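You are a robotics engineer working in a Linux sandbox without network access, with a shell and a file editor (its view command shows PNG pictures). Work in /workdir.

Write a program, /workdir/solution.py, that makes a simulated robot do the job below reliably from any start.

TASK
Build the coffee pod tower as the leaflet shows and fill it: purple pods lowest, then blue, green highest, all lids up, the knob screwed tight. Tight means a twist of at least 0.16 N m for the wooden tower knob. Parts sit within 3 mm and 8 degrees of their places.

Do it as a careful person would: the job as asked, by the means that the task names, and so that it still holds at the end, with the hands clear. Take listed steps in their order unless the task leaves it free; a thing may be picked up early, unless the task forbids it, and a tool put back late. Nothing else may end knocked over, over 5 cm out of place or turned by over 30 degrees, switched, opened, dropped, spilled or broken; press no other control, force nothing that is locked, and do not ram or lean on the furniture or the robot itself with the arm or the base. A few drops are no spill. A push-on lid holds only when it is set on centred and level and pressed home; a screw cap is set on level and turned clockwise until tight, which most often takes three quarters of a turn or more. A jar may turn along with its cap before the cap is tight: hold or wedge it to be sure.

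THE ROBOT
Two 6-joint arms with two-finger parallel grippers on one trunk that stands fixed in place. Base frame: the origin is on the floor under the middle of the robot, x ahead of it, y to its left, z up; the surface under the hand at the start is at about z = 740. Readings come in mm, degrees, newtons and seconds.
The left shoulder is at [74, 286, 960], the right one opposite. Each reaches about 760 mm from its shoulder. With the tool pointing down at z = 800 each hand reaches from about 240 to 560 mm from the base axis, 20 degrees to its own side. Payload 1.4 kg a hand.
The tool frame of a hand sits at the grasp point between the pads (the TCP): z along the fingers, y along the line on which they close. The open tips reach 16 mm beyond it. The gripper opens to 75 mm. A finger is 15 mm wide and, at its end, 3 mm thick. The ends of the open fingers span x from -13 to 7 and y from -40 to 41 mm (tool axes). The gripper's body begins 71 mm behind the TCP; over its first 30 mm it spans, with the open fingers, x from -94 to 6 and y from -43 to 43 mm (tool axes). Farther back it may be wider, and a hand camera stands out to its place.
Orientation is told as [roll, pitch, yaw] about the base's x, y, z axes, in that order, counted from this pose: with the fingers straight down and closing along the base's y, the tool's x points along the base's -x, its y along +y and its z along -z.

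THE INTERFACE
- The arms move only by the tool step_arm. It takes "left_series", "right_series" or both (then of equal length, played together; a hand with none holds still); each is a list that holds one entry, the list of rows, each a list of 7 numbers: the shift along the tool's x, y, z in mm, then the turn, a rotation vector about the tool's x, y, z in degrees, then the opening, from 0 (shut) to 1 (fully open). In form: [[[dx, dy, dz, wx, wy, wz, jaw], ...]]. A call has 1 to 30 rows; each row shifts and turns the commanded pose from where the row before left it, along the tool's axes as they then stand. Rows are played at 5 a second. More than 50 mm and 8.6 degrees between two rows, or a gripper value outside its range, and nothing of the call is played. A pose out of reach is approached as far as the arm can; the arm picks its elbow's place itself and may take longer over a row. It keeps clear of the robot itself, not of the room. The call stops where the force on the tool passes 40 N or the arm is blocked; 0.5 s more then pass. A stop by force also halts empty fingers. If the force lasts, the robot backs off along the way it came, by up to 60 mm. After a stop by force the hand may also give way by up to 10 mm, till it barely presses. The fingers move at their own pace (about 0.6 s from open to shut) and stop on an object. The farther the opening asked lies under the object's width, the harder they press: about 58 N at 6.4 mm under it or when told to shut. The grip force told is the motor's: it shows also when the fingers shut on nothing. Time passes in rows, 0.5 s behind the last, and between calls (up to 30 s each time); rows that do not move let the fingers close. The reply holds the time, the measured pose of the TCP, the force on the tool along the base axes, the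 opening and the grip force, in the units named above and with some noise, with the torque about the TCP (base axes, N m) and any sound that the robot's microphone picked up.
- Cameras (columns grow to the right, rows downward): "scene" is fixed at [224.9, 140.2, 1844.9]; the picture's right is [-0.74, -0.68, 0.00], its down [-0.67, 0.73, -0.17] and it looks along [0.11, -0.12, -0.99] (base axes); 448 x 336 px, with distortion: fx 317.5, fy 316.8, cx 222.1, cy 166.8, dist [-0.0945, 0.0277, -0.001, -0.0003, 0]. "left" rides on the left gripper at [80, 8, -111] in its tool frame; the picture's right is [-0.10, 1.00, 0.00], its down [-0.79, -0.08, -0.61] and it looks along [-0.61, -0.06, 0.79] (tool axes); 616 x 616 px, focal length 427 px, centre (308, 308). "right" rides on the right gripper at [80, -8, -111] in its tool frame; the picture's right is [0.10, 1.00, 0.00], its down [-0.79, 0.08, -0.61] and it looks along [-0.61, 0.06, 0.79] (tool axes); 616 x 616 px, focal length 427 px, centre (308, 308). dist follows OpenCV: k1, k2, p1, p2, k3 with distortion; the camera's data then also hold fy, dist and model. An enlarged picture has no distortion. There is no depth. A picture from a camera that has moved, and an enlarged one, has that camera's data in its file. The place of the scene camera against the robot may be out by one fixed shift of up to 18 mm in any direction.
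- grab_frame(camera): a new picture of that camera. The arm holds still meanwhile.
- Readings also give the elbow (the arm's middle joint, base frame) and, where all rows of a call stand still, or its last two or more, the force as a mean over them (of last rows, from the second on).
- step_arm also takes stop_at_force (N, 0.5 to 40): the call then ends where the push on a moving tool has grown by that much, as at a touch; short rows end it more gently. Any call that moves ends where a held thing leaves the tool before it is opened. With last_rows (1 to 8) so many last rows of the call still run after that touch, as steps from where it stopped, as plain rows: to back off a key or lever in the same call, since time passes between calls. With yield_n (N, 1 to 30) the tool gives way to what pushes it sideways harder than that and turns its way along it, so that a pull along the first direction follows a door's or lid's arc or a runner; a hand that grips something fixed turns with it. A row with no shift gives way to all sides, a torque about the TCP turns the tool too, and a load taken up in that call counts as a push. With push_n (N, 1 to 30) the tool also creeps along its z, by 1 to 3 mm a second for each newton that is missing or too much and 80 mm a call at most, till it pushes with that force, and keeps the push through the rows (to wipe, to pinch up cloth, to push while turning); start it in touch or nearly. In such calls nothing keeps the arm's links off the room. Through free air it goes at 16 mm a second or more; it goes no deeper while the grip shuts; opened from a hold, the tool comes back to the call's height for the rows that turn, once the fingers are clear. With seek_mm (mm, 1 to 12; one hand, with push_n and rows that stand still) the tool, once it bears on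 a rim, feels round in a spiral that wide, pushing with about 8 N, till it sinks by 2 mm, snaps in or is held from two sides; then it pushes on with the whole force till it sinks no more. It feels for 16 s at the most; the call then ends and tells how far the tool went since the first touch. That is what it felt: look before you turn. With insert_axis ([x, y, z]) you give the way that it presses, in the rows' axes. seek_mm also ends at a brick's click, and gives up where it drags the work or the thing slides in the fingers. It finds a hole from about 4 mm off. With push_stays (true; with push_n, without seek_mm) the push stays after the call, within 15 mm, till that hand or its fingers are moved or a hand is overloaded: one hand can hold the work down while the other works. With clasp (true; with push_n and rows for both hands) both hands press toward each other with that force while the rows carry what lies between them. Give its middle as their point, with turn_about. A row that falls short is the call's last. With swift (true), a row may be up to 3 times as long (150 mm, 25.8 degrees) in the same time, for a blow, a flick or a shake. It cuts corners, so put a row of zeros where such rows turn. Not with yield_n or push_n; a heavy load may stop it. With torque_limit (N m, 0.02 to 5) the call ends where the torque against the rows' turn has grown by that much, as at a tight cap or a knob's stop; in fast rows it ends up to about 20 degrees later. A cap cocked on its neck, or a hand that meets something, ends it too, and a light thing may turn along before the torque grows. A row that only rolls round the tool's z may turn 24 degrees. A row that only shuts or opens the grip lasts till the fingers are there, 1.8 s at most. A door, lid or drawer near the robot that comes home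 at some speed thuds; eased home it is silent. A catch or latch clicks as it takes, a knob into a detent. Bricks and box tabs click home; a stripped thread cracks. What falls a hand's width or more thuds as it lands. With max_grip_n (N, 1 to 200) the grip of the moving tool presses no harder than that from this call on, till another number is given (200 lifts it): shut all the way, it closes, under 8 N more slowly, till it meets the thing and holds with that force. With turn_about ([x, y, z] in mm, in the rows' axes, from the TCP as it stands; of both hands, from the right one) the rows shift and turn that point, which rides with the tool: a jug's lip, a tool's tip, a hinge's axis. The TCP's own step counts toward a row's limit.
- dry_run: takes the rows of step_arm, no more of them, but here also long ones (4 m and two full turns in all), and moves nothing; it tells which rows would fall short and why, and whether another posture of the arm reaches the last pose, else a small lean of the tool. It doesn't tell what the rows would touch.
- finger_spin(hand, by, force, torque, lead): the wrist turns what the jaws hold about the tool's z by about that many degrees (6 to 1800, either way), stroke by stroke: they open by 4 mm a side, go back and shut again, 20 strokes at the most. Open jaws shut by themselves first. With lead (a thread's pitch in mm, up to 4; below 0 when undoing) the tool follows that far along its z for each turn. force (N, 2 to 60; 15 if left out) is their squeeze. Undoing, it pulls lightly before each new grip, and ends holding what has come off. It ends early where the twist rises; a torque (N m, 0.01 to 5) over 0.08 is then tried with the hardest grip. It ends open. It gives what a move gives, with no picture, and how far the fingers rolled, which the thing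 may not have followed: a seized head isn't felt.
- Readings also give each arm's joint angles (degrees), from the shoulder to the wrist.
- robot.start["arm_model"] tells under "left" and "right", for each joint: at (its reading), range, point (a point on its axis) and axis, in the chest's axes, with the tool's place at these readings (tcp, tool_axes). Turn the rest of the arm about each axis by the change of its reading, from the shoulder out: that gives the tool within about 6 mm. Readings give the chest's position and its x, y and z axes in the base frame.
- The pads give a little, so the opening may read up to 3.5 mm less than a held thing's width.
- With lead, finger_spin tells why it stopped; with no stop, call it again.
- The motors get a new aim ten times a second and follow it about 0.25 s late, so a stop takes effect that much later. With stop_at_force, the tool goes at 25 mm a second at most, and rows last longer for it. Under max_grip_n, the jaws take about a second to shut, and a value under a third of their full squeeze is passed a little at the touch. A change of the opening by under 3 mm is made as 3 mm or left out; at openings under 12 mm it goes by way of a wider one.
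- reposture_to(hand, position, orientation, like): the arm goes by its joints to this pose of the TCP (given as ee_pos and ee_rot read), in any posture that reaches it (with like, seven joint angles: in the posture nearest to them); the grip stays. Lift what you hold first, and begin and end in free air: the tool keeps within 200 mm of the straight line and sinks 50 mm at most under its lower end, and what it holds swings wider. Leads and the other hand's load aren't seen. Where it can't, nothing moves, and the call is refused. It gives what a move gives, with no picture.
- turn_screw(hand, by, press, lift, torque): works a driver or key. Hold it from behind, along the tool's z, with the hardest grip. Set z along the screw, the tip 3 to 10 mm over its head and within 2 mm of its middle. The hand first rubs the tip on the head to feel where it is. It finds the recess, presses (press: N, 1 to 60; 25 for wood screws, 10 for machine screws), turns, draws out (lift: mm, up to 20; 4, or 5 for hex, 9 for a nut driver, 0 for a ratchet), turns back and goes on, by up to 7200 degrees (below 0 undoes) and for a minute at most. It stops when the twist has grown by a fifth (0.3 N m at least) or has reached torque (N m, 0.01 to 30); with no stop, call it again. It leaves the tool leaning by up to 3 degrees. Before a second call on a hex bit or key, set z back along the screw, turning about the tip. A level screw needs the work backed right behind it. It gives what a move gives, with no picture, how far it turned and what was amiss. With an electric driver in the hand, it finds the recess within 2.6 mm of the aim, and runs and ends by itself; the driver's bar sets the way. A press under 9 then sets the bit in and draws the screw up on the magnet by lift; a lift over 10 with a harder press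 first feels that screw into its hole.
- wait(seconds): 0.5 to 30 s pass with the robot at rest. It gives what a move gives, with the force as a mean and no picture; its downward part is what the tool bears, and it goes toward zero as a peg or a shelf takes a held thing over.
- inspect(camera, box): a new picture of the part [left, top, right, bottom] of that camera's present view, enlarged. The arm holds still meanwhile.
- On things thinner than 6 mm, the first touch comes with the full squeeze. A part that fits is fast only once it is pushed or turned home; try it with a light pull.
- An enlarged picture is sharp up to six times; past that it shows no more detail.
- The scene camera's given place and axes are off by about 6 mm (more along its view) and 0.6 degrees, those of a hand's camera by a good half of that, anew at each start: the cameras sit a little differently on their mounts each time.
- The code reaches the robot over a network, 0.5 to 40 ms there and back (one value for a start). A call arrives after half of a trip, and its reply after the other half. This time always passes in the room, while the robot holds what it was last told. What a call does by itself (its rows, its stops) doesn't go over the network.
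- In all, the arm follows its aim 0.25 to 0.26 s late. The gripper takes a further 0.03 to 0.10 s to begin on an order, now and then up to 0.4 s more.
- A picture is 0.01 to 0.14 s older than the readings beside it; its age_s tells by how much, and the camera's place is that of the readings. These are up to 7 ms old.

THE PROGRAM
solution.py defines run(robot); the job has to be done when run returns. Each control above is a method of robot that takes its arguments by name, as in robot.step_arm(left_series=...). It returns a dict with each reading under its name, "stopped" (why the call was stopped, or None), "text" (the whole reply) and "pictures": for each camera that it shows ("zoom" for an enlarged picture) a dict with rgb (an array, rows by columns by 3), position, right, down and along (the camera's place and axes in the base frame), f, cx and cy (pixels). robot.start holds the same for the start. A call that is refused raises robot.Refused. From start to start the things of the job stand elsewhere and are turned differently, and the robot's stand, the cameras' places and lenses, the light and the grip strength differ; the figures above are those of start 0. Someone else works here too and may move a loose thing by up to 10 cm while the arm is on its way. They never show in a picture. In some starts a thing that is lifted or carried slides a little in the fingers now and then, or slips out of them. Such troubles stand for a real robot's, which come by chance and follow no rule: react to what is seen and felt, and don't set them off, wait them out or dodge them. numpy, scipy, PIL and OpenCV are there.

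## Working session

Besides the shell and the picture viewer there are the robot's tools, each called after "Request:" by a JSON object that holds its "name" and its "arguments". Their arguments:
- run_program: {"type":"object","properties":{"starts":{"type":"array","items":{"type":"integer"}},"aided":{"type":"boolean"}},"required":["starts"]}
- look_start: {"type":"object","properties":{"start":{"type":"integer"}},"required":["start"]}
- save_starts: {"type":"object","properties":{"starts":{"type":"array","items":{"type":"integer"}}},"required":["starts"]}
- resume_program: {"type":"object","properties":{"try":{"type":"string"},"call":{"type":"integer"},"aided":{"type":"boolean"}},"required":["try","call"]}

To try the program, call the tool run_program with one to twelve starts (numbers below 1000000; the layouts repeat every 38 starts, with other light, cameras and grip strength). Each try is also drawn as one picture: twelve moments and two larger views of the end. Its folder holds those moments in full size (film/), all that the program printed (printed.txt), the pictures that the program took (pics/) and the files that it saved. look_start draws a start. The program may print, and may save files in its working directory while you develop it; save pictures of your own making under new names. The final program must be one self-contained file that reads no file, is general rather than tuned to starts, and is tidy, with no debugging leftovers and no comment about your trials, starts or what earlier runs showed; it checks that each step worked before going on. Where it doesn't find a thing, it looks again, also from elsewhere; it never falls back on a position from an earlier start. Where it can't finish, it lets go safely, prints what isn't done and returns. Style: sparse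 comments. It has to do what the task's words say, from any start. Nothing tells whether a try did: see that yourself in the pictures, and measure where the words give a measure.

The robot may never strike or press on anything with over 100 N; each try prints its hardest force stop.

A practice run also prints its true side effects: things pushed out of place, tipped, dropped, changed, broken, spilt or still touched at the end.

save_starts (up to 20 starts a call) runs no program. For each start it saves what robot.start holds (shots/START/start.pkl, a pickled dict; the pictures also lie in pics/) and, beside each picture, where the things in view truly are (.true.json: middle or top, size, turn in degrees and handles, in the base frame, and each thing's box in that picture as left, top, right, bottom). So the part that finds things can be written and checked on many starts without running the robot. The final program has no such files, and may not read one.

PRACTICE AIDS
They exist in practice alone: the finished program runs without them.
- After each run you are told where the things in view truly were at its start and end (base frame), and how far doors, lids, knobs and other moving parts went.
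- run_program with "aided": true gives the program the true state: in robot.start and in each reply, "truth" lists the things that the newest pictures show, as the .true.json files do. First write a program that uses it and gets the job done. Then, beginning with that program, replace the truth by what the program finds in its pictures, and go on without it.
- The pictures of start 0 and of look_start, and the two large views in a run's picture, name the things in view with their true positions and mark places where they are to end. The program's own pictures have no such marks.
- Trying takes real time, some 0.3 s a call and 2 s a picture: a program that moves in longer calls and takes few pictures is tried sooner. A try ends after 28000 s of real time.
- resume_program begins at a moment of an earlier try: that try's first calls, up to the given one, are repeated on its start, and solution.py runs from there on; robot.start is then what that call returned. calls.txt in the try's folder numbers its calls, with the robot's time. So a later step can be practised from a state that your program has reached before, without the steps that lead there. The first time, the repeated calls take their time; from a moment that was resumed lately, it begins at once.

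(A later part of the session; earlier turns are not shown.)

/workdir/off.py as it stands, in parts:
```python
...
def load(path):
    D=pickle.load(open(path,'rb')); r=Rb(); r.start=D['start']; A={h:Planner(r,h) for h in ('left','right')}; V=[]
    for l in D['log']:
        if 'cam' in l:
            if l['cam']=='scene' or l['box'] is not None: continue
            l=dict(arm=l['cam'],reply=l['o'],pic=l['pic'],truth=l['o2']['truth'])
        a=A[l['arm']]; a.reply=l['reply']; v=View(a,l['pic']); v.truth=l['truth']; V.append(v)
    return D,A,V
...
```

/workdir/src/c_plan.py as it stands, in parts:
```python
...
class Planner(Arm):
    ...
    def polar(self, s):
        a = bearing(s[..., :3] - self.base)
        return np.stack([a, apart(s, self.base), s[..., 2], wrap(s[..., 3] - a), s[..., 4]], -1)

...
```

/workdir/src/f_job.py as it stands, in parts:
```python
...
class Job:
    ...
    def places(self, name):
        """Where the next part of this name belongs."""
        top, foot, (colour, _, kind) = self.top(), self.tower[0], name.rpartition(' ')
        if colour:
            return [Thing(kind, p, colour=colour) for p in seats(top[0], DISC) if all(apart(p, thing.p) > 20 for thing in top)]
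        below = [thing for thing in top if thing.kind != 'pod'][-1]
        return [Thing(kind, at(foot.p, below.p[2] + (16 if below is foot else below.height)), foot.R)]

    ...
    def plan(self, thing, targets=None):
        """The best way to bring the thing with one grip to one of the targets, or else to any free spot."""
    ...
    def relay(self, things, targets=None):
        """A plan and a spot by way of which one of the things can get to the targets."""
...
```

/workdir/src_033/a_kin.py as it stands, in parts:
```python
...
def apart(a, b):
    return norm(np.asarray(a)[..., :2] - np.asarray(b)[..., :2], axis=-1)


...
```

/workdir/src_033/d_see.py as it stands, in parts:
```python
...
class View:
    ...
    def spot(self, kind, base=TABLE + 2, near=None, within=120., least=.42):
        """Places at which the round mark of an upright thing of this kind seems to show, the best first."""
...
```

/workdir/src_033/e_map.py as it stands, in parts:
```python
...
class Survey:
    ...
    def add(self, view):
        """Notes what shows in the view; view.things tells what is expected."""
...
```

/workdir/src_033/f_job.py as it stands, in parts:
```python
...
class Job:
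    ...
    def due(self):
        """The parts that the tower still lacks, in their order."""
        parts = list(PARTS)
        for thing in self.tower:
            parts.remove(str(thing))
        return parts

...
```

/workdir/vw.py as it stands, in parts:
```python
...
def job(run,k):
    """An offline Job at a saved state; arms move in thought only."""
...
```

```bash
cd /workdir && ./mk.sh src/dbg.py && cat off.py | head -20; for s in 10 12 14 15 16 17 19; do grep -E "^## (> take|! add|STATE)" runs/033_start$s/spy.txt | grep -B2 "! add" | grep -E "take|add" | cut -c1-150 | paste - - | sed -e 's/  */ /g' | cut -c1-230 | head -4; done
```

```text
import pickle,sys,glob,time,os
for f in ('a_kin','b_arm','c_plan','d_see','e_map','f_job'):
    if os.path.exists(f'/workdir/src/{f}.py'): exec(compile(open(f'/workdir/src/{f}.py').read(),f'/workdir/src/{f}.py','exec'))
from mont import mont
np.set_printoptions(precision=2,suppress=True,linewidth=220)
class Rb: pass
def load(path):
    D=pickle.load(open(path,'rb')); r=Rb(); r.start=D['start']; A={h:Planner(r,h) for h in ('left','right')}; V=[]
    for l in D['log']:
        if 'cam' in l:
            if l['cam']=='scene' or l['box'] is not None: continue
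            l=dict(arm=l['cam'],reply=l['o'],pic=l['pic'],truth=l['o2']['truth'])
        a=A[l['arm']]; a.reply=l['reply']; v=View(a,l['pic']); v.truth=l['truth']; V.append(v)
    return D,A,V
def draw(v,things,scale=1.5,rows=430,col=(0,0,255),im=None):
    if im is None: im=cv2.resize(np.uint8(v.image[:rows,:,::-1]*(.6+.4*v.free[:rows,:,None])),None,fx=scale,fy=scale,interpolation=cv2.INTER_CUBIC)
    for t in things:
        P=t.p+contour(t,v.p)[0]@t.R.T
        for uv in v.project(P): cv2.circle(im,tuple(np.int32(np.clip((uv+.5)*scale-.5,-1e4,1e4)*16)),12,col,-1,cv2.LINE_AA,4)
    return im
## > take (plan(8.1 left <purple pod [410. -4. 744.] lean 0.0 yaw -0.2> [-41. 461.6 786.7 1. -10. ] (43, (-2, 0, 0), 64, 12, 49.6)))	## ! add Trouble('the purple pod cannot be set down')
## > take (plan(9.9 right <sleeve [ 645.9 -140.4 743. ] lean 0.1 yaw -0.2> [ 15.2 603.8 779.5 14.8 -46. ] (33, (0, 0, 5), 36, 15, 19.1)))	## ! add Trouble('the post is not where it was')
## > take (plan(7.5 right <sleeve [ 504.7 -245.5 742. ] lean 0.1 yaw 0.0> [ 7. 444.6 778.5 3. -46. ] (33, (0, 0, 5), 36, 15, 19.1)))	## ! add Trouble('the post is not where it was')
## > take (plan(7.9 right <sleeve [ 508.9 -241.7 742. ] lean 0.3 yaw 0.0> [ 7.2 449.6 778.5 32.8 -46. ] (33, (0, 0, 5), 36, 15, 19.1)))	## ! add Trouble('the post is not where it was')
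## > take (plan(7.6 left <sleeve [ 344.5 -232.5 742.9] lean 0.3 yaw -0.1> [-61.9 600.6 779.8 1.9 -40. ] (33, (0, 0, 5), 36, 15, 19.1)))	## ! add Trouble('the sleeve sticks on the post')
## > take (plan(14.6 left <sleeve [ 507.4 -163.1 743. ] lean 0.2 yaw -0.1> [-46. 639.9 779.1 -4. -52. ] (33, (0, 0, 5), 36, 15, 19.1)))	## ! add Trouble('the sleeve cannot be set down')
## > take (plan(15.2 right <sleeve [ 543.4 -222.5 743. ] lean 0.1 yaw 0.1> [ 9.1 485.5 779.1 0.9 -52. ] (33, (0, 0, 5), 36, 15, 19.1)))	## ! add Trouble('the sleeve cannot be set down')
## > take (plan(8.9 left <purple pod [394. -68. 744.] lean 0.0 yaw 0.0> [-47.8 494.9 786.7 7.8 -10. ] (43, (-2, 0, 0), 64, 12, 49.6)))	## ! add Trouble('the purple pod cannot be set down')
## > take (plan(14.5 right <sleeve [ 633.6 -108.6 743. ] lean 0.1 yaw -0.2> [ 18.5 600.7 779.1 1.5 -52. ] (33, (0, 0, 5), 36, 15, 19.1)))	## ! add Trouble('the post is not where it was')
## > take (plan(12.2 right <sleeve [ 415.1 -299.2 742. ] lean 0.1 yaw 0.0> [ -0.1 351.7 778.1 30.1 -52. ] (33, (0, 0, 5), 36, 15, 19.1)))	## ! add Trouble('the sleeve cannot be set down')
## > take (plan(12.3 right <sleeve [ 413.4 -299.3 742. ] lean 0.1 yaw -0.0> [ 0.5 349.9 778.1 -30.5 -52. ] (33, (0, 0, 5), 36, 15, 19.1)))	## ! add Trouble('the sleeve cannot be set down')
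## > take (plan(10.2 right <sleeve [ 510.4 -264.5 743. ] lean 0.1 yaw -0.0> [ 4.6 447.8 779.1 -4.6 -52. ] (33, (0, 0, 5), 36, 15, 19.1)))	## ! add Trouble('the post is not where it was')
## > take (plan(14.6 right <sleeve [ 586.7 -276.6 743. ] lean 0.1 yaw 0.1> [ 2.6 523.3 779.1 -2.6 -52. ] (33, (0, 0, 5), 36, 15, 19.1)))	## ! add Trouble('the post is not where it was')
## > take (plan(7.6 right <sleeve [ 525.7 -225.1 743. ] lean 0.1 yaw 0.0> [ 9.1 468.1 779.5 0.9 -46. ] (33, (0, 0, 5), 36, 15, 19.1)))	## ! add Trouble('the post is not where it was')
## > take (plan(7.5 right <sleeve [ 519.1 -250.7 742. ] lean 0.0 yaw 0.0> [ 6.1 458.2 778.5 3.9 -46. ] (33, (0, 0, 5), 36, 15, 19.1)))	## ! add Trouble('the post is not where it was')
## > take (plan(8.5 right <sleeve [553.7 -94.9 743. ] lean 0.1 yaw -0.1> [ 22.4 531.2 779.5 17.6 -46. ] (33, (0, 0, 5), 36, 15, 19.1)))	## ! add Trouble('stopped in row 5 (right hand): the held thing left the tool; the commanded p
## > take (plan(7.2 right <sleeve [ 428.6 -252.3 742. ] lean 0.0 yaw -0.0> [ 7.5 368.3 778.5 -17.5 -46. ] (33, (0, 0, 5), 36, 15, 19.1)))	## ! add Trouble('the post is not where it was')
## > take (plan(5.9 left <tier [409.4 330.9 744.7] lean 0.1 yaw -0.6> [ -1. 311.6 764.4 30.4 -40. ] (3, (7, 0, 16), 56, 200, 44.2)))	## ! add Trouble('stopped in row 3 (left hand): the held thing left the tool; the commanded pose 
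## > take (plan(14.0 right <sleeve [610.4 -44.2 743. ] lean 0.1 yaw -0.1> [ 25. 603.3 779.5 -5. -46. ] (33, (0, 0, 5), 36, 15, 19.1)))	## ! add Trouble('the sleeve cannot be set down')
```

```bash
cd /workdir && cat > t5.py <<'EOF'
from vw import *
import re
def show(p): return f'{p.cost:.1f} {p.arm and p.arm.name} {p.thing} {p.thing.p} {p.arm and p.arm.polar(p.stance)}'
for run in sys.argv[1:]:
    d=glob.glob(f'runs/{run}*')[0]; ST=pickle.load(open(d+'/log.pkl','rb'))[1]; done=set()
    for k,st in enumerate(ST):
        if not st['tower'] or st['unseen'] or any(st['loads']) or st['step'] in done: continue
        J=job(run,k)
        if not J.due() or J.due()[0] not in ('sleeve','washer','knob'): continue
        done.add(st['step']); name=J.due()[0]; targets=J.places(name); things=[t for t in J.loose if str(t)==name]
        if not things: continue
        t0=time.time(); plan=min((J.plan(t,targets) for t in things),key=lambda p:p.cost)
        if plan.arm: print(run,k,'direct',show(plan),round(time.time()-t0,1))
        else:
            try: plan,spot=J.relay(sorted(things,key=lambda t:apart(t.p,J.site)),targets); print(run,k,'relay',show(plan),'->',spot.p,round(time.time()-t0,1))
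            except Trouble as e: print(run,k,'FAIL',name,[t.p for t in things],round(time.time()-t0,1))
EOF
OMP_NUM_THREADS=1 python t5.py 033_start18 033_start10 033_start15 033_start17 033_start19
```

```text
033_start18 19 direct 6.5 right sleeve [ 495.41 -247.86  743.02] [  6.79 435.34 779.85   3.21 -40.  ] 0.9
033_start18 32 direct 6.5 right sleeve [ 495.41 -247.86  743.02] [  6.79 435.34 779.85   3.21 -40.  ] 0.2
033_start18 45 direct 10.8 right sleeve [ 495.41 -247.86  743.02] [  6.79 435.34 779.85   3.21 -40.  ] 0.1
033_start18 47 relay 10.7 left washer [206.65 497.78 743.  ] [ 52.21 248.87 757.21 -62.21  20.  ] -> [242.  20. 740.] 1.3
033_start10 17 relay 9.1 right sleeve [648.46 -26.16 743.01] [ 25.04 645.67 779.49 -15.04 -46.  ] -> [410.  -4. 744.] 1.0
033_start10 51 direct 11.5 right sleeve [ 554.57 -142.55  743.  ] [ 17.72 515.95 779.83  -7.72 -40.  ] 0.1
033_start10 68 relay 8.4 right sleeve [648.46 -26.16 743.01] [ 24.93 645.57 779.49   5.07 -46.  ] -> [410. -28. 744.] 1.1
033_start10 73 direct 4.3 left washer [384.74 496.38 743.  ] [ 31.18 376.6  758.23  -1.18 -20.  ] 0.2
033_start10 76 direct 4.5 left knob [422.88 586.   743.02] [ 38.28 460.92 768.1  -28.28 -20.  ] 0.3
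033_start15 19 direct 7.7 right sleeve [ 559.13 -382.73  743.  ] [ -9.57 503.07 779.83  29.57 -40.  ] 0.5
033_start15 33 direct 7.1 right sleeve [ 559.13 -382.73  743.  ] [ -9.38 502.65 779.83  -0.62 -40.  ] 0.2
033_start15 46 relay 6.8 right sleeve [ 633.56 -108.57  743.  ] [ 18.47 601.48 779.83   1.53 -40.  ] -> [394. -92. 744.] 0.8
033_start15 58 direct 4.5 left washer [432.68 418.48 743.  ] [ 17.65 388.08 758.23   2.35 -20.  ] 0.1
033_start15 61 direct 5.4 left knob [483.63 514.14 743.01] [ 26.85 473.8  768.11   3.15 -20.  ] 0.1
033_start17 13 direct 6.8 left sleeve [533.17 -31.8  742.98] [-35.07 575.52 780.31   5.07 -30.  ] 0.4
033_start17 26 direct 8.8 right sleeve [ 525.66 -225.05  743.  ] [  9.13 468.5  779.83   0.87 -40.  ] 0.2
033_start19 18 direct 8.6 right sleeve [ 386.73 -326.08  742.97] [ -4.83 324.94 779.8   24.83 -40.  ] 0.2
033_start19 31 direct 9.0 right sleeve [ 536.71 -261.96  743.  ] [  4.52 474.98 779.83   5.48 -40.  ] 0.1
033_start19 44 relay 7.0 right sleeve [610.45 -44.16 742.99] [ 24.95 603.71 779.82  -4.95 -40.  ] -> [370. -20. 744.] 0.8
033_start19 49 direct 4.3 left washer [366.61 464.22 743.01] [ 28.14 344.74 758.24   1.86 -20.  ] 0.1
033_start19 52 direct 5.0 left knob [470.76 574.15 743.04] [ 33.81 491.72 767.98 -13.81 -30.  ] 0.1
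```

Request:
{"name": "run_program", "arguments": {"starts": [18,17,6,20,21,22,23,24], "aided": true}}

```text
start 18: the program ran to its end; ended at 2090 s after 1796 calls; force stops 0; side effects: none; picture: runs/034_start18/film.png
truly, at the start (base frame, mm): pod tower foot middle [390.0, 89.0, 851.0], turned -87.0 degrees; black tier middle [452.0, 444.0, 755.0], turned -90.0 degrees; purple pod middle [251.0, 118.0, 762.0], turned -166.0 degrees; purple pod middle [336.0, -138.0, 766.0], turned -20.0 degrees; purple pod middle [366.0, -317.0, 766.0], turned 115.0 degrees; purple pod middle [415.0, -217.0, 766.0], turned 120.0 degrees; chrome sleeve middle [493.0, -87.0, 764.0], turned -90.0 degrees; black tier middle [453.0, 272.0, 755.0], turned -90.0 degrees; blue pod middle [257.0, -217.0, 766.0], turned -65.0 degrees; blue pod middle [305.0, -39.0, 766.0], turned -81.0 degrees; blue pod middle [415.0, -138.0, 766.0], turned 75.0 degrees; blue pod middle [488.0, -383.0, 762.0], turned -12.0 degrees; chrome sleeve middle [507.0, -193.0, 764.0], turned 33.0 degrees; black tier middle [281.0, 271.0, 755.0], turned -90.0 degrees; green pod middle [257.0, -138.0, 766.0], turned -40.0 degrees; green pod middle [257.0, -296.0, 766.0], turned 30.0 degrees
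truly, at the end (base frame, mm): pod tower foot middle [419.0, 90.0, 851.0], turned -95.0 degrees; black tier middle [419.0, 90.0, 829.0], turned 176.0 degrees; purple pod middle [457.0, 123.0, 782.0], turned -116.0 degrees; purple pod middle [381.0, 59.0, 782.0], turned 121.0 degrees; black tier middle [419.0, 91.0, 767.0], turned 176.0 degrees; blue pod middle [387.0, 128.0, 844.0], turned -23.0 degrees; blue pod middle [457.0, 124.0, 844.0], turned 1.0 degrees; blue pod middle [381.0, 58.0, 844.0], turned 65.0 degrees; chrome sleeve middle [419.0, 90.0, 922.0], turned 141.0 degrees; black tier middle [419.0, 90.0, 891.0], turned -95.0 degrees; green pod middle [457.0, 123.0, 906.0], turned 50.0 degrees; green pod middle [452.0, 52.0, 906.0], turned 71.0 degrees; green pod middle [381.0, 59.0, 906.0], turned 129.0 degrees; green pod middle [386.0, 129.0, 906.0], turned 171.0 degrees; brass collar middle [419.0, 90.0, 946.0], turned -107.0 degrees; wooden tower knob middle [419.0, 90.0, 966.0], turned -73.0 degrees
[state 2 tower 1 call 195 view 43] Trying again: stopped in row 4 (left hand): the held thing left the tool; the commanded pose is now the measured one
[state 16 tower 6 call 498 view 71] Trying again: stopped in row 4 (right hand): the held thing left the tool; the commanded pose is now the measured one
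[state 31 tower 12 call 850 view 106] Trying again: stopped in row 4 (right hand): the held thing left the tool; the commanded pose is now the measured one
[state 51 tower 19 call 1391 view 151] Trying again: stopped in row 4 (left hand): the held thing left the tool; the commanded pose is now the measured one
calls 1796 views 181 time 2090.3 cpu 162 tower 21

start 17: the program ran to its end; ended at 2049 s after 1830 calls; force stops 0; side effects: none; picture: runs/034_start17/film.png
truly, at the start (base frame, mm): pod tower foot middle [460.0, 151.0, 851.0], turned -81.0 degrees; black tier middle [511.0, 508.0, 755.0], turned -90.0 degrees; purple pod middle [359.0, 13.0, 766.0], turned -97.0 degrees; purple pod middle [372.0, -85.0, 766.0], turned -19.0 degrees; purple pod middle [376.0, -243.0, 766.0], turned 51.0 degrees; purple pod middle [453.0, -162.0, 766.0], turned 121.0 degrees; chrome sleeve middle [528.0, -30.0, 764.0], turned -89.0 degrees; black tier middle [511.0, 336.0, 755.0], turned -90.0 degrees; blue pod middle [295.0, -165.0, 766.0], turned -64.0 degrees; blue pod middle [298.0, 180.0, 762.0], turned 127.0 degrees; blue pod middle [451.0, -83.0, 766.0], turned 76.0 degrees; blue pod middle [467.0, -308.0, 762.0], turned -131.0 degrees; chrome sleeve middle [550.0, -94.0, 764.0], turned 47.0 degrees; black tier middle [339.0, 336.0, 755.0], turned -90.0 degrees; green pod middle [293.0, -86.0, 766.0], turned -39.0 degrees; green pod middle [267.0, -313.0, 762.0], turned 32.0 degrees
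truly, at the end (base frame, mm): pod tower foot middle [411.0, 149.0, 851.0], turned -114.0 degrees; black tier middle [411.0, 149.0, 829.0], turned -116.0 degrees; black tier middle [411.0, 148.0, 767.0], turned -115.0 degrees; blue pod middle [365.0, 132.0, 844.0], turned 52.0 degrees; black tier middle [412.0, 149.0, 891.0], turned 154.0 degrees; green pod middle [396.0, 196.0, 906.0], turned -30.0 degrees; green pod middle [458.0, 167.0, 906.0], turned 102.0 degrees; green pod middle [365.0, 133.0, 906.0], turned 102.0 degrees; green pod middle [428.0, 101.0, 906.0], turned 159.0 degrees; chrome sleeve middle [411.0, 149.0, 922.0], turned 37.0 degrees; brass collar middle [411.0, 149.0, 946.0], turned 147.0 degrees; wooden tower knob middle [411.0, 149.0, 966.0], turned -68.0 degrees; ginger tin middle [385.0, -585.0, 778.0], turned -95.0 degrees; tier tray middle [425.0, 422.0, 746.0], turned -90.0 degrees; paprika tin middle [390.0, -680.0, 778.0], turned -86.0 degrees; nutmeg tin middle [465.0, -585.0, 778.0], turned -84.0 degrees
[state 16 tower 7 call 608 view 76] Trying again: stopped in row 4 (left hand): the held thing left the tool; the commanded pose is now the measured one
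calls 1830 views 174 time 2048.8 cpu 166 tower 21

start 6: the program ran to its end; ended at 2066 s after 1803 calls; force stops 0; side effects: none; picture: runs/034_start6/film.png
truly, at the start (base frame, mm): pod tower foot middle [502.0, 200.0, 851.0], turned -82.0 degrees; black tier middle [561.0, 558.0, 755.0], turned -90.0 degrees; purple pod middle [389.0, 72.0, 766.0], turned 95.0 degrees; purple pod middle [425.0, -32.0, 766.0], turned -21.0 degrees; purple pod middle [422.0, -190.0, 766.0], turned 49.0 degrees; purple pod middle [594.0, -93.0, 766.0], turned 112.0 degrees; chrome sleeve middle [583.0, 17.0, 764.0], turned -91.0 degrees; black tier middle [561.0, 386.0, 755.0], turned -90.0 degrees; blue pod middle [321.0, -188.0, 766.0], turned -3.0 degrees; blue pod middle [356.0, 152.0, 762.0], turned 136.0 degrees; blue pod middle [504.0, -33.0, 766.0], turned 74.0 degrees; blue pod middle [544.0, -271.0, 762.0], turned -41.0 degrees; chrome sleeve middle [514.0, -183.0, 764.0], turned -28.0 degrees; black tier middle [389.0, 386.0, 755.0], turned -90.0 degrees; green pod middle [346.0, -31.0, 766.0], turned -41.0 degrees; green pod middle [334.0, -275.0, 762.0], turned -13.0 degrees
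truly, at the end (base frame, mm): pod tower foot middle [414.0, 203.0, 851.0], turned -107.0 degrees; black tier middle [414.0, 204.0, 891.0], turned -107.0 degrees; purple pod middle [459.0, 226.0, 782.0], turned 112.0 degrees; purple pod middle [371.0, 180.0, 782.0], turned 38.0 degrees; purple pod middle [392.0, 248.0, 782.0], turned 28.0 degrees; black tier middle [414.0, 204.0, 829.0], turned -107.0 degrees; blue pod middle [458.0, 228.0, 844.0], turned 135.0 degrees; blue pod middle [392.0, 248.0, 844.0], turned 116.0 degrees; blue pod middle [371.0, 181.0, 844.0], turned 124.0 degrees; black tier middle [414.0, 203.0, 767.0], turned -107.0 degrees; green pod middle [459.0, 228.0, 906.0], turned -2.0 degrees; green pod middle [391.0, 248.0, 906.0], turned -15.0 degrees; green pod middle [437.0, 160.0, 906.0], turned 86.0 degrees; green pod middle [370.0, 181.0, 906.0], turned -77.0 degrees; chrome sleeve middle [413.0, 203.0, 922.0], turned -162.0 degrees; brass collar middle [414.0, 203.0, 946.0], turned -121.0 degrees
[state 43 tower 18 call 1282 view 146] Trying again: stopped in row 5 (left hand): the held thing left the tool; the commanded pose is now the measured one
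calls 1803 views 189 time 2066.4 cpu 171 tower 21

start 20: the program ran to its end; ended at 2103 s after 1835 calls; force stops 0; side effects: none; picture: runs/034_start20/film.png
truly, at the start (base frame, mm): pod tower foot middle [498.0, 241.0, 851.0], turned -88.0 degrees; black tier middle [554.0, 598.0, 755.0], turned -89.0 degrees; purple pod middle [450.0, 101.0, 766.0], turned 88.0 degrees; purple pod middle [436.0, 12.0, 766.0], turned -20.0 degrees; purple pod middle [436.0, -146.0, 766.0], turned 50.0 degrees; purple pod middle [522.0, -96.0, 766.0], turned 121.0 degrees; chrome sleeve middle [593.0, 63.0, 764.0], turned -90.0 degrees; black tier middle [557.0, 426.0, 755.0], turned -89.0 degrees; blue pod middle [360.0, -144.0, 766.0], turned -96.0 degrees; blue pod middle [346.0, 259.0, 762.0], turned -79.0 degrees; blue pod middle [515.0, 12.0, 766.0], turned 75.0 degrees; blue pod middle [426.0, -226.0, 762.0], turned 171.0 degrees; chrome sleeve middle [604.0, -74.0, 764.0], turned 63.0 degrees; black tier middle [385.0, 424.0, 755.0], turned -89.0 degrees; green pod middle [357.0, 12.0, 766.0], turned -40.0 degrees; green pod middle [513.0, -212.0, 762.0], turned 87.0 degrees
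truly, at the end (base frame, mm): pod tower foot middle [401.0, 248.0, 851.0], turned -99.0 degrees; black tier middle [401.0, 248.0, 891.0], turned -100.0 degrees; purple pod middle [371.0, 289.0, 782.0], turned -21.0 degrees; purple pod middle [441.0, 278.0, 782.0], turned 151.0 degrees; black tier middle [401.0, 249.0, 829.0], turned -99.0 degrees; blue pod middle [373.0, 290.0, 844.0], turned -95.0 degrees; blue pod middle [360.0, 220.0, 844.0], turned 124.0 degrees; blue pod middle [442.0, 278.0, 844.0], turned -96.0 degrees; chrome sleeve middle [400.0, 248.0, 922.0], turned 113.0 degrees; black tier middle [400.0, 248.0, 767.0], turned -99.0 degrees; green pod middle [430.0, 207.0, 906.0], turned 7.0 degrees; green pod middle [361.0, 220.0, 906.0], turned 178.0 degrees; green pod middle [442.0, 278.0, 906.0], turned 170.0 degrees; green pod middle [372.0, 290.0, 906.0], turned -160.0 degrees; brass collar middle [401.0, 248.0, 946.0], turned -143.0 degrees; wooden tower knob middle [401.0, 248.0, 966.0], turned -136.0 degrees
[state 40 tower 17 call 1196 view 134] Trying again: a pose is out of reach
calls 1835 views 180 time 2102.7 cpu 166 tower 21

start 21: the program ran to its end; ended at 1819 s after 1690 calls; force stops 1, the hardest at 40 N; side effects: none; picture: runs/034_start21/film.png
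truly, at the start (base frame, mm): pod tower foot middle [487.0, 106.0, 851.0], turned -94.0 degrees; black tier middle [511.0, 458.0, 755.0], turned -90.0 degrees; purple pod middle [328.0, 129.0, 762.0], turned 61.0 degrees; purple pod middle [386.0, -138.0, 766.0], turned -20.0 degrees; purple pod middle [386.0, -296.0, 766.0], turned 50.0 degrees; purple pod middle [535.0, -239.0, 766.0], turned 79.0 degrees; chrome sleeve middle [543.0, -87.0, 764.0], turned -90.0 degrees; black tier middle [511.0, 286.0, 755.0], turned -90.0 degrees; blue pod middle [307.0, -217.0, 766.0], turned -65.0 degrees; blue pod middle [327.0, 8.0, 762.0], turned -40.0 degrees; blue pod middle [465.0, -138.0, 766.0], turned 75.0 degrees; blue pod middle [481.0, -368.0, 762.0], turned 55.0 degrees; chrome sleeve middle [550.0, -328.0, 764.0], turned -76.0 degrees; black tier middle [339.0, 286.0, 755.0], turned -90.0 degrees; green pod middle [307.0, -138.0, 766.0], turned -40.0 degrees; green pod middle [307.0, -296.0, 766.0], turned 30.0 degrees
truly, at the end (base frame, mm): pod tower foot middle [417.0, 97.0, 851.0], turned -120.0 degrees; black tier middle [417.0, 97.0, 829.0], turned -125.0 degrees; black tier middle [417.0, 97.0, 767.0], turned -123.0 degrees; blue pod middle [408.0, 147.0, 844.0], turned -94.0 degrees; chrome sleeve middle [417.0, 97.0, 922.0], turned -6.0 degrees; black tier middle [417.0, 97.0, 891.0], turned -35.0 degrees; green pod middle [369.0, 88.0, 906.0], turned 10.0 degrees; green pod middle [409.0, 146.0, 906.0], turned 180.0 degrees; green pod middle [425.0, 48.0, 906.0], turned -170.0 degrees; green pod middle [466.0, 106.0, 906.0], turned 123.0 degrees; brass collar middle [276.0, 412.0, 748.0], turned 146.0 degrees; wooden tower knob middle [391.0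, 411.0, 759.0], turned -173.0 degrees; ginger tin middle [385.0, -635.0, 778.0], turned -95.0 degrees; tier tray middle [430.0, 372.0, 746.0], turned -90.0 degrees; paprika tin middle [390.0, -730.0, 778.0], turned -86.0 degrees; nutmeg tin middle [465.0, -635.0, 778.0], turned -84.0 degrees
[state 9 tower 4 call 463 view 62] Trying again: the purple pod did not go in
[state 48 tower 19 call 1573 view 146] Trying again: the fingers met something over the washer
[state 49 tower 19 call 1591 view 148] Trying again: the fingers met something over the washer
[state 50 tower 19 call 1611 view 150] Trying again: the washer is not held properly
[state 51 tower 19 call 1630 view 152] Trying again: stopped in row 1 (left hand): the force on the tool passed its limit at 40 N (the readings are from after the stop); the commanded pose is now the measured one
[state 52 tower 19 call 1638 view 154] Trying again: the washer is not where it was
[state 54 tower 19 call 1649 view 157] Trying again: the washer is not where it was
[state 56 tower 19 call 1659 view 160] Trying again: the washer is not where it was
[state 58 tower 19 call 1669 view 163] Trying again: the washer is not where it was
[state 60 tower 19 call 1679 view 166] Trying again: the washer is not where it was
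[state 62 tower 19 call 1689 view 169] the washer is not where it was
lution.py", line 2096, in g
    try: r = f(self, *a, **k)
             ~^^^^^^^^^^^^^^^
  File "solution.py", line 1571, in take
    self.refresh(self.look(arm), thing)
    ~~~~~~~~~~~~^^^^^^^^^^^^^^^^^^^^^^^
  File "solution.py", line 1398, in refresh
    raise Trouble(f'the {thing} is not where it was')
<run_path>.Trouble: the washer is not where it was

During handling of the above exception, another exception occurred:

Traceback (most recent call last):
  File "solution.py", line 2126, in work
    try: _work(self)
         ~~~~~^^^^^^
  File "solution.py", line 2028, in work
    self.build()
    ~~~~~~~~~~^^
  File "solution.py", line 2021, in build
    self.step()
    ~~~~~~~~~^^
  File "solution.py", line 2140, in step
    if len(TROUBLES) > CAP: print(e); raise RuntimeError('debug cap')
                                      ^^^^^^^^^^^^^^^^^^^^^^^^^^^^^^^
RuntimeError: debug cap

Not finished (debug cap). Still to do: washer, knob, tightening the knob
calls 1690 views 169 time 1818.8 cpu 161 tower 19

start 22: the program ran to its end; ended at 2183 s after 1947 calls; force stops 0; side effects: none; picture: runs/034_start22/film.png
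truly, at the start (base frame, mm): pod tower foot middle [522.0, 89.0, 851.0], turned -88.0 degrees; black tier middle [561.0, 458.0, 755.0], turned -90.0 degrees; purple pod middle [534.0, -56.0, 766.0], turned 65.0 degrees; purple pod middle [436.0, -138.0, 766.0], turned -20.0 degrees; purple pod middle [436.0, -296.0, 766.0], turned 50.0 degrees; purple pod middle [515.0, -217.0, 766.0], turned 120.0 degrees; chrome sleeve middle [593.0, -87.0, 764.0], turned -90.0 degrees; black tier middle [561.0, 286.0, 755.0], turned -90.0 degrees; blue pod middle [357.0, -217.0, 766.0], turned -65.0 degrees; blue pod middle [382.0, 103.0, 762.0], turned -107.0 degrees; blue pod middle [515.0, -138.0, 766.0], turned 75.0 degrees; blue pod middle [515.0, -296.0, 766.0], turned 145.0 degrees; chrome sleeve middle [578.0, -322.0, 764.0], turned 67.0 degrees; black tier middle [389.0, 286.0, 755.0], turned -90.0 degrees; green pod middle [357.0, -138.0, 766.0], turned -40.0 degrees; green pod middle [361.0, -382.0, 762.0], turned -175.0 degrees
truly, at the end (base frame, mm): pod tower foot middle [404.0, 98.0, 851.0], turned -120.0 degrees; black tier middle [404.0, 98.0, 891.0], turned -115.0 degrees; black tier middle [404.0, 98.0, 829.0], turned -116.0 degrees; blue pod middle [357.0, 82.0, 844.0], turned -66.0 degrees; blue pod middle [388.0, 144.0, 844.0], turned 144.0 degrees; black tier middle [404.0, 98.0, 767.0], turned -117.0 degrees; green pod middle [421.0, 51.0, 906.0], turned -19.0 degrees; green pod middle [452.0, 116.0, 906.0], turned -156.0 degrees; green pod middle [388.0, 144.0, 906.0], turned 67.0 degrees; green pod middle [357.0, 81.0, 906.0], turned -69.0 degrees; chrome sleeve middle [404.0, 98.0, 922.0], turned -50.0 degrees; brass collar middle [404.0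, 98.0, 946.0], turned -17.0 degrees; wooden tower knob middle [404.0, 98.0, 966.0], turned 71.0 degrees; ginger tin middle [435.0, -635.0, 778.0], turned -95.0 degrees; paprika tin middle [440.0, -730.0, 778.0], turned -86.0 degrees
[state 38 tower 16 call 1329 view 130] Trying again: the green pod did not go in
calls 1947 views 179 time 2182.5 cpu 157 tower 21

start 23: the program ran to its end; ended at 2023 s after 1753 calls; force stops 0; side effects: none; picture: runs/034_start23/film.png
truly, at the start (base frame, mm): pod tower foot middle [479.0, 155.0, 851.0], turned -85.0 degrees; black tier middle [511.0, 508.0, 755.0], turned -90.0 degrees; purple pod middle [307.0, -9.0, 766.0], turned -90.0 degrees; purple pod middle [386.0, -88.0, 766.0], turned -20.0 degrees; purple pod middle [551.0, -191.0, 766.0], turned 66.0 degrees; purple pod middle [545.0, -107.0, 766.0], turned 57.0 degrees; chrome sleeve middle [543.0, -37.0, 764.0], turned -90.0 degrees; black tier middle [511.0, 336.0, 755.0], turned -90.0 degrees; blue pod middle [287.0, -186.0, 766.0], turned 88.0 degrees; blue pod middle [296.0, 160.0, 762.0], turned -113.0 degrees; blue pod middle [465.0, -88.0, 766.0], turned 75.0 degrees; blue pod middle [521.0, -317.0, 762.0], turned -87.0 degrees; chrome sleeve middle [311.0, -272.0, 764.0], turned 33.0 degrees; black tier middle [339.0, 336.0, 755.0], turned -90.0 degrees; green pod middle [307.0, -88.0, 766.0], turned -40.0 degrees; green pod middle [425.0, -324.0, 762.0], turned 96.0 degrees
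truly, at the end (base frame, mm): pod tower foot middle [431.0, 146.0, 851.0], turned -113.0 degrees; black tier middle [431.0, 146.0, 829.0], turned 156.0 degrees; purple pod middle [386.0, 127.0, 782.0], turned 29.0 degrees; purple pod middle [414.0, 191.0, 782.0], turned 75.0 degrees; black tier middle [431.0, 145.0, 767.0], turned -114.0 degrees; blue pod middle [385.0, 128.0, 844.0], turned -55.0 degrees; blue pod middle [414.0, 193.0, 844.0], turned 55.0 degrees; chrome sleeve middle [431.0, 146.0, 922.0], turned 83.0 degrees; black tier middle [431.0, 146.0, 891.0], turned 157.0 degrees; green pod middle [450.0, 99.0, 906.0], turned -6.0 degrees; green pod middle [478.0, 164.0, 906.0], turned -144.0 degrees; green pod middle [385.0, 126.0, 906.0], turned 99.0 degrees; green pod middle [411.0, 192.0, 906.0], turned 142.0 degrees; brass collar middle [431.0, 146.0, 946.0], turned 141.0 degrees; wooden tower knob middle [431.0, 146.0, 966.0], turned -116.0 degrees; ginger tin middle [385.0, -585.0, 778.0], turned -95.0 degrees
[state 44 tower 19 call 1320 view 140] Trying again: the fingers met something over the washer
calls 1753 views 172 time 2022.9 cpu 161 tower 21

start 24: the program ran to its end; ended at 2072 s after 1821 calls; force stops 0; side effects: none; picture: runs/034_start24/film.png
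truly, at the start (base frame, mm): pod tower foot middle [460.0, 98.0, 851.0], turned -90.0 degrees; black tier middle [496.0, 447.0, 755.0], turned -91.0 degrees; purple pod middle [324.0, 57.0, 762.0], turned 5.0 degrees; purple pod middle [386.0, -138.0, 766.0], turned -20.0 degrees; purple pod middle [386.0, -296.0, 766.0], turned 50.0 degrees; purple pod middle [465.0, -217.0, 766.0], turned 120.0 degrees; chrome sleeve middle [543.0, -87.0, 764.0], turned -90.0 degrees; black tier middle [494.0, 275.0, 755.0], turned -91.0 degrees; blue pod middle [307.0, -217.0, 766.0], turned -65.0 degrees; blue pod middle [316.0, 145.0, 762.0], turned 99.0 degrees; blue pod middle [465.0, -138.0, 766.0], turned 75.0 degrees; blue pod middle [283.0, -291.0, 766.0], turned 177.0 degrees; chrome sleeve middle [547.0, -223.0, 764.0], turned 84.0 degrees; black tier middle [322.0, 278.0, 755.0], turned -91.0 degrees; green pod middle [307.0, -138.0, 766.0], turned -40.0 degrees; green pod middle [556.0, -366.0, 762.0], turned -81.0 degrees
truly, at the end (base frame, mm): pod tower foot middle [413.0, 88.0, 851.0], turned -121.0 degrees; black tier middle [413.0, 88.0, 829.0], turned 149.0 degrees; purple pod middle [366.0, 76.0, 782.0], turned -20.0 degrees; purple pod middle [426.0, 41.0, 782.0], turned 159.0 degrees; black tier middle [413.0, 88.0, 767.0], turned -120.0 degrees; blue pod middle [400.0, 137.0, 844.0], turned -75.0 degrees; blue pod middle [425.0, 40.0, 844.0], turned 88.0 degrees; blue pod middle [366.0, 75.0, 844.0], turned 44.0 degrees; chrome sleeve middle [413.0, 88.0, 922.0], turned 140.0 degrees; black tier middle [413.0, 88.0, 891.0], turned -32.0 degrees; green pod middle [364.0, 76.0, 906.0], turned 10.0 degrees; green pod middle [463.0, 100.0, 906.0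], turned -55.0 degrees; green pod middle [401.0, 138.0, 906.0], turned 24.0 degrees; green pod middle [424.0, 40.0, 906.0], turned 131.0 degrees; brass collar middle [413.0, 88.0, 946.0], turned 74.0 degrees; wooden tower knob middle [413.0, 88.0, 966.0], turned 10.0 degrees
calls 1821 views 174 time 2071.7 cpu 170 tower 21
```

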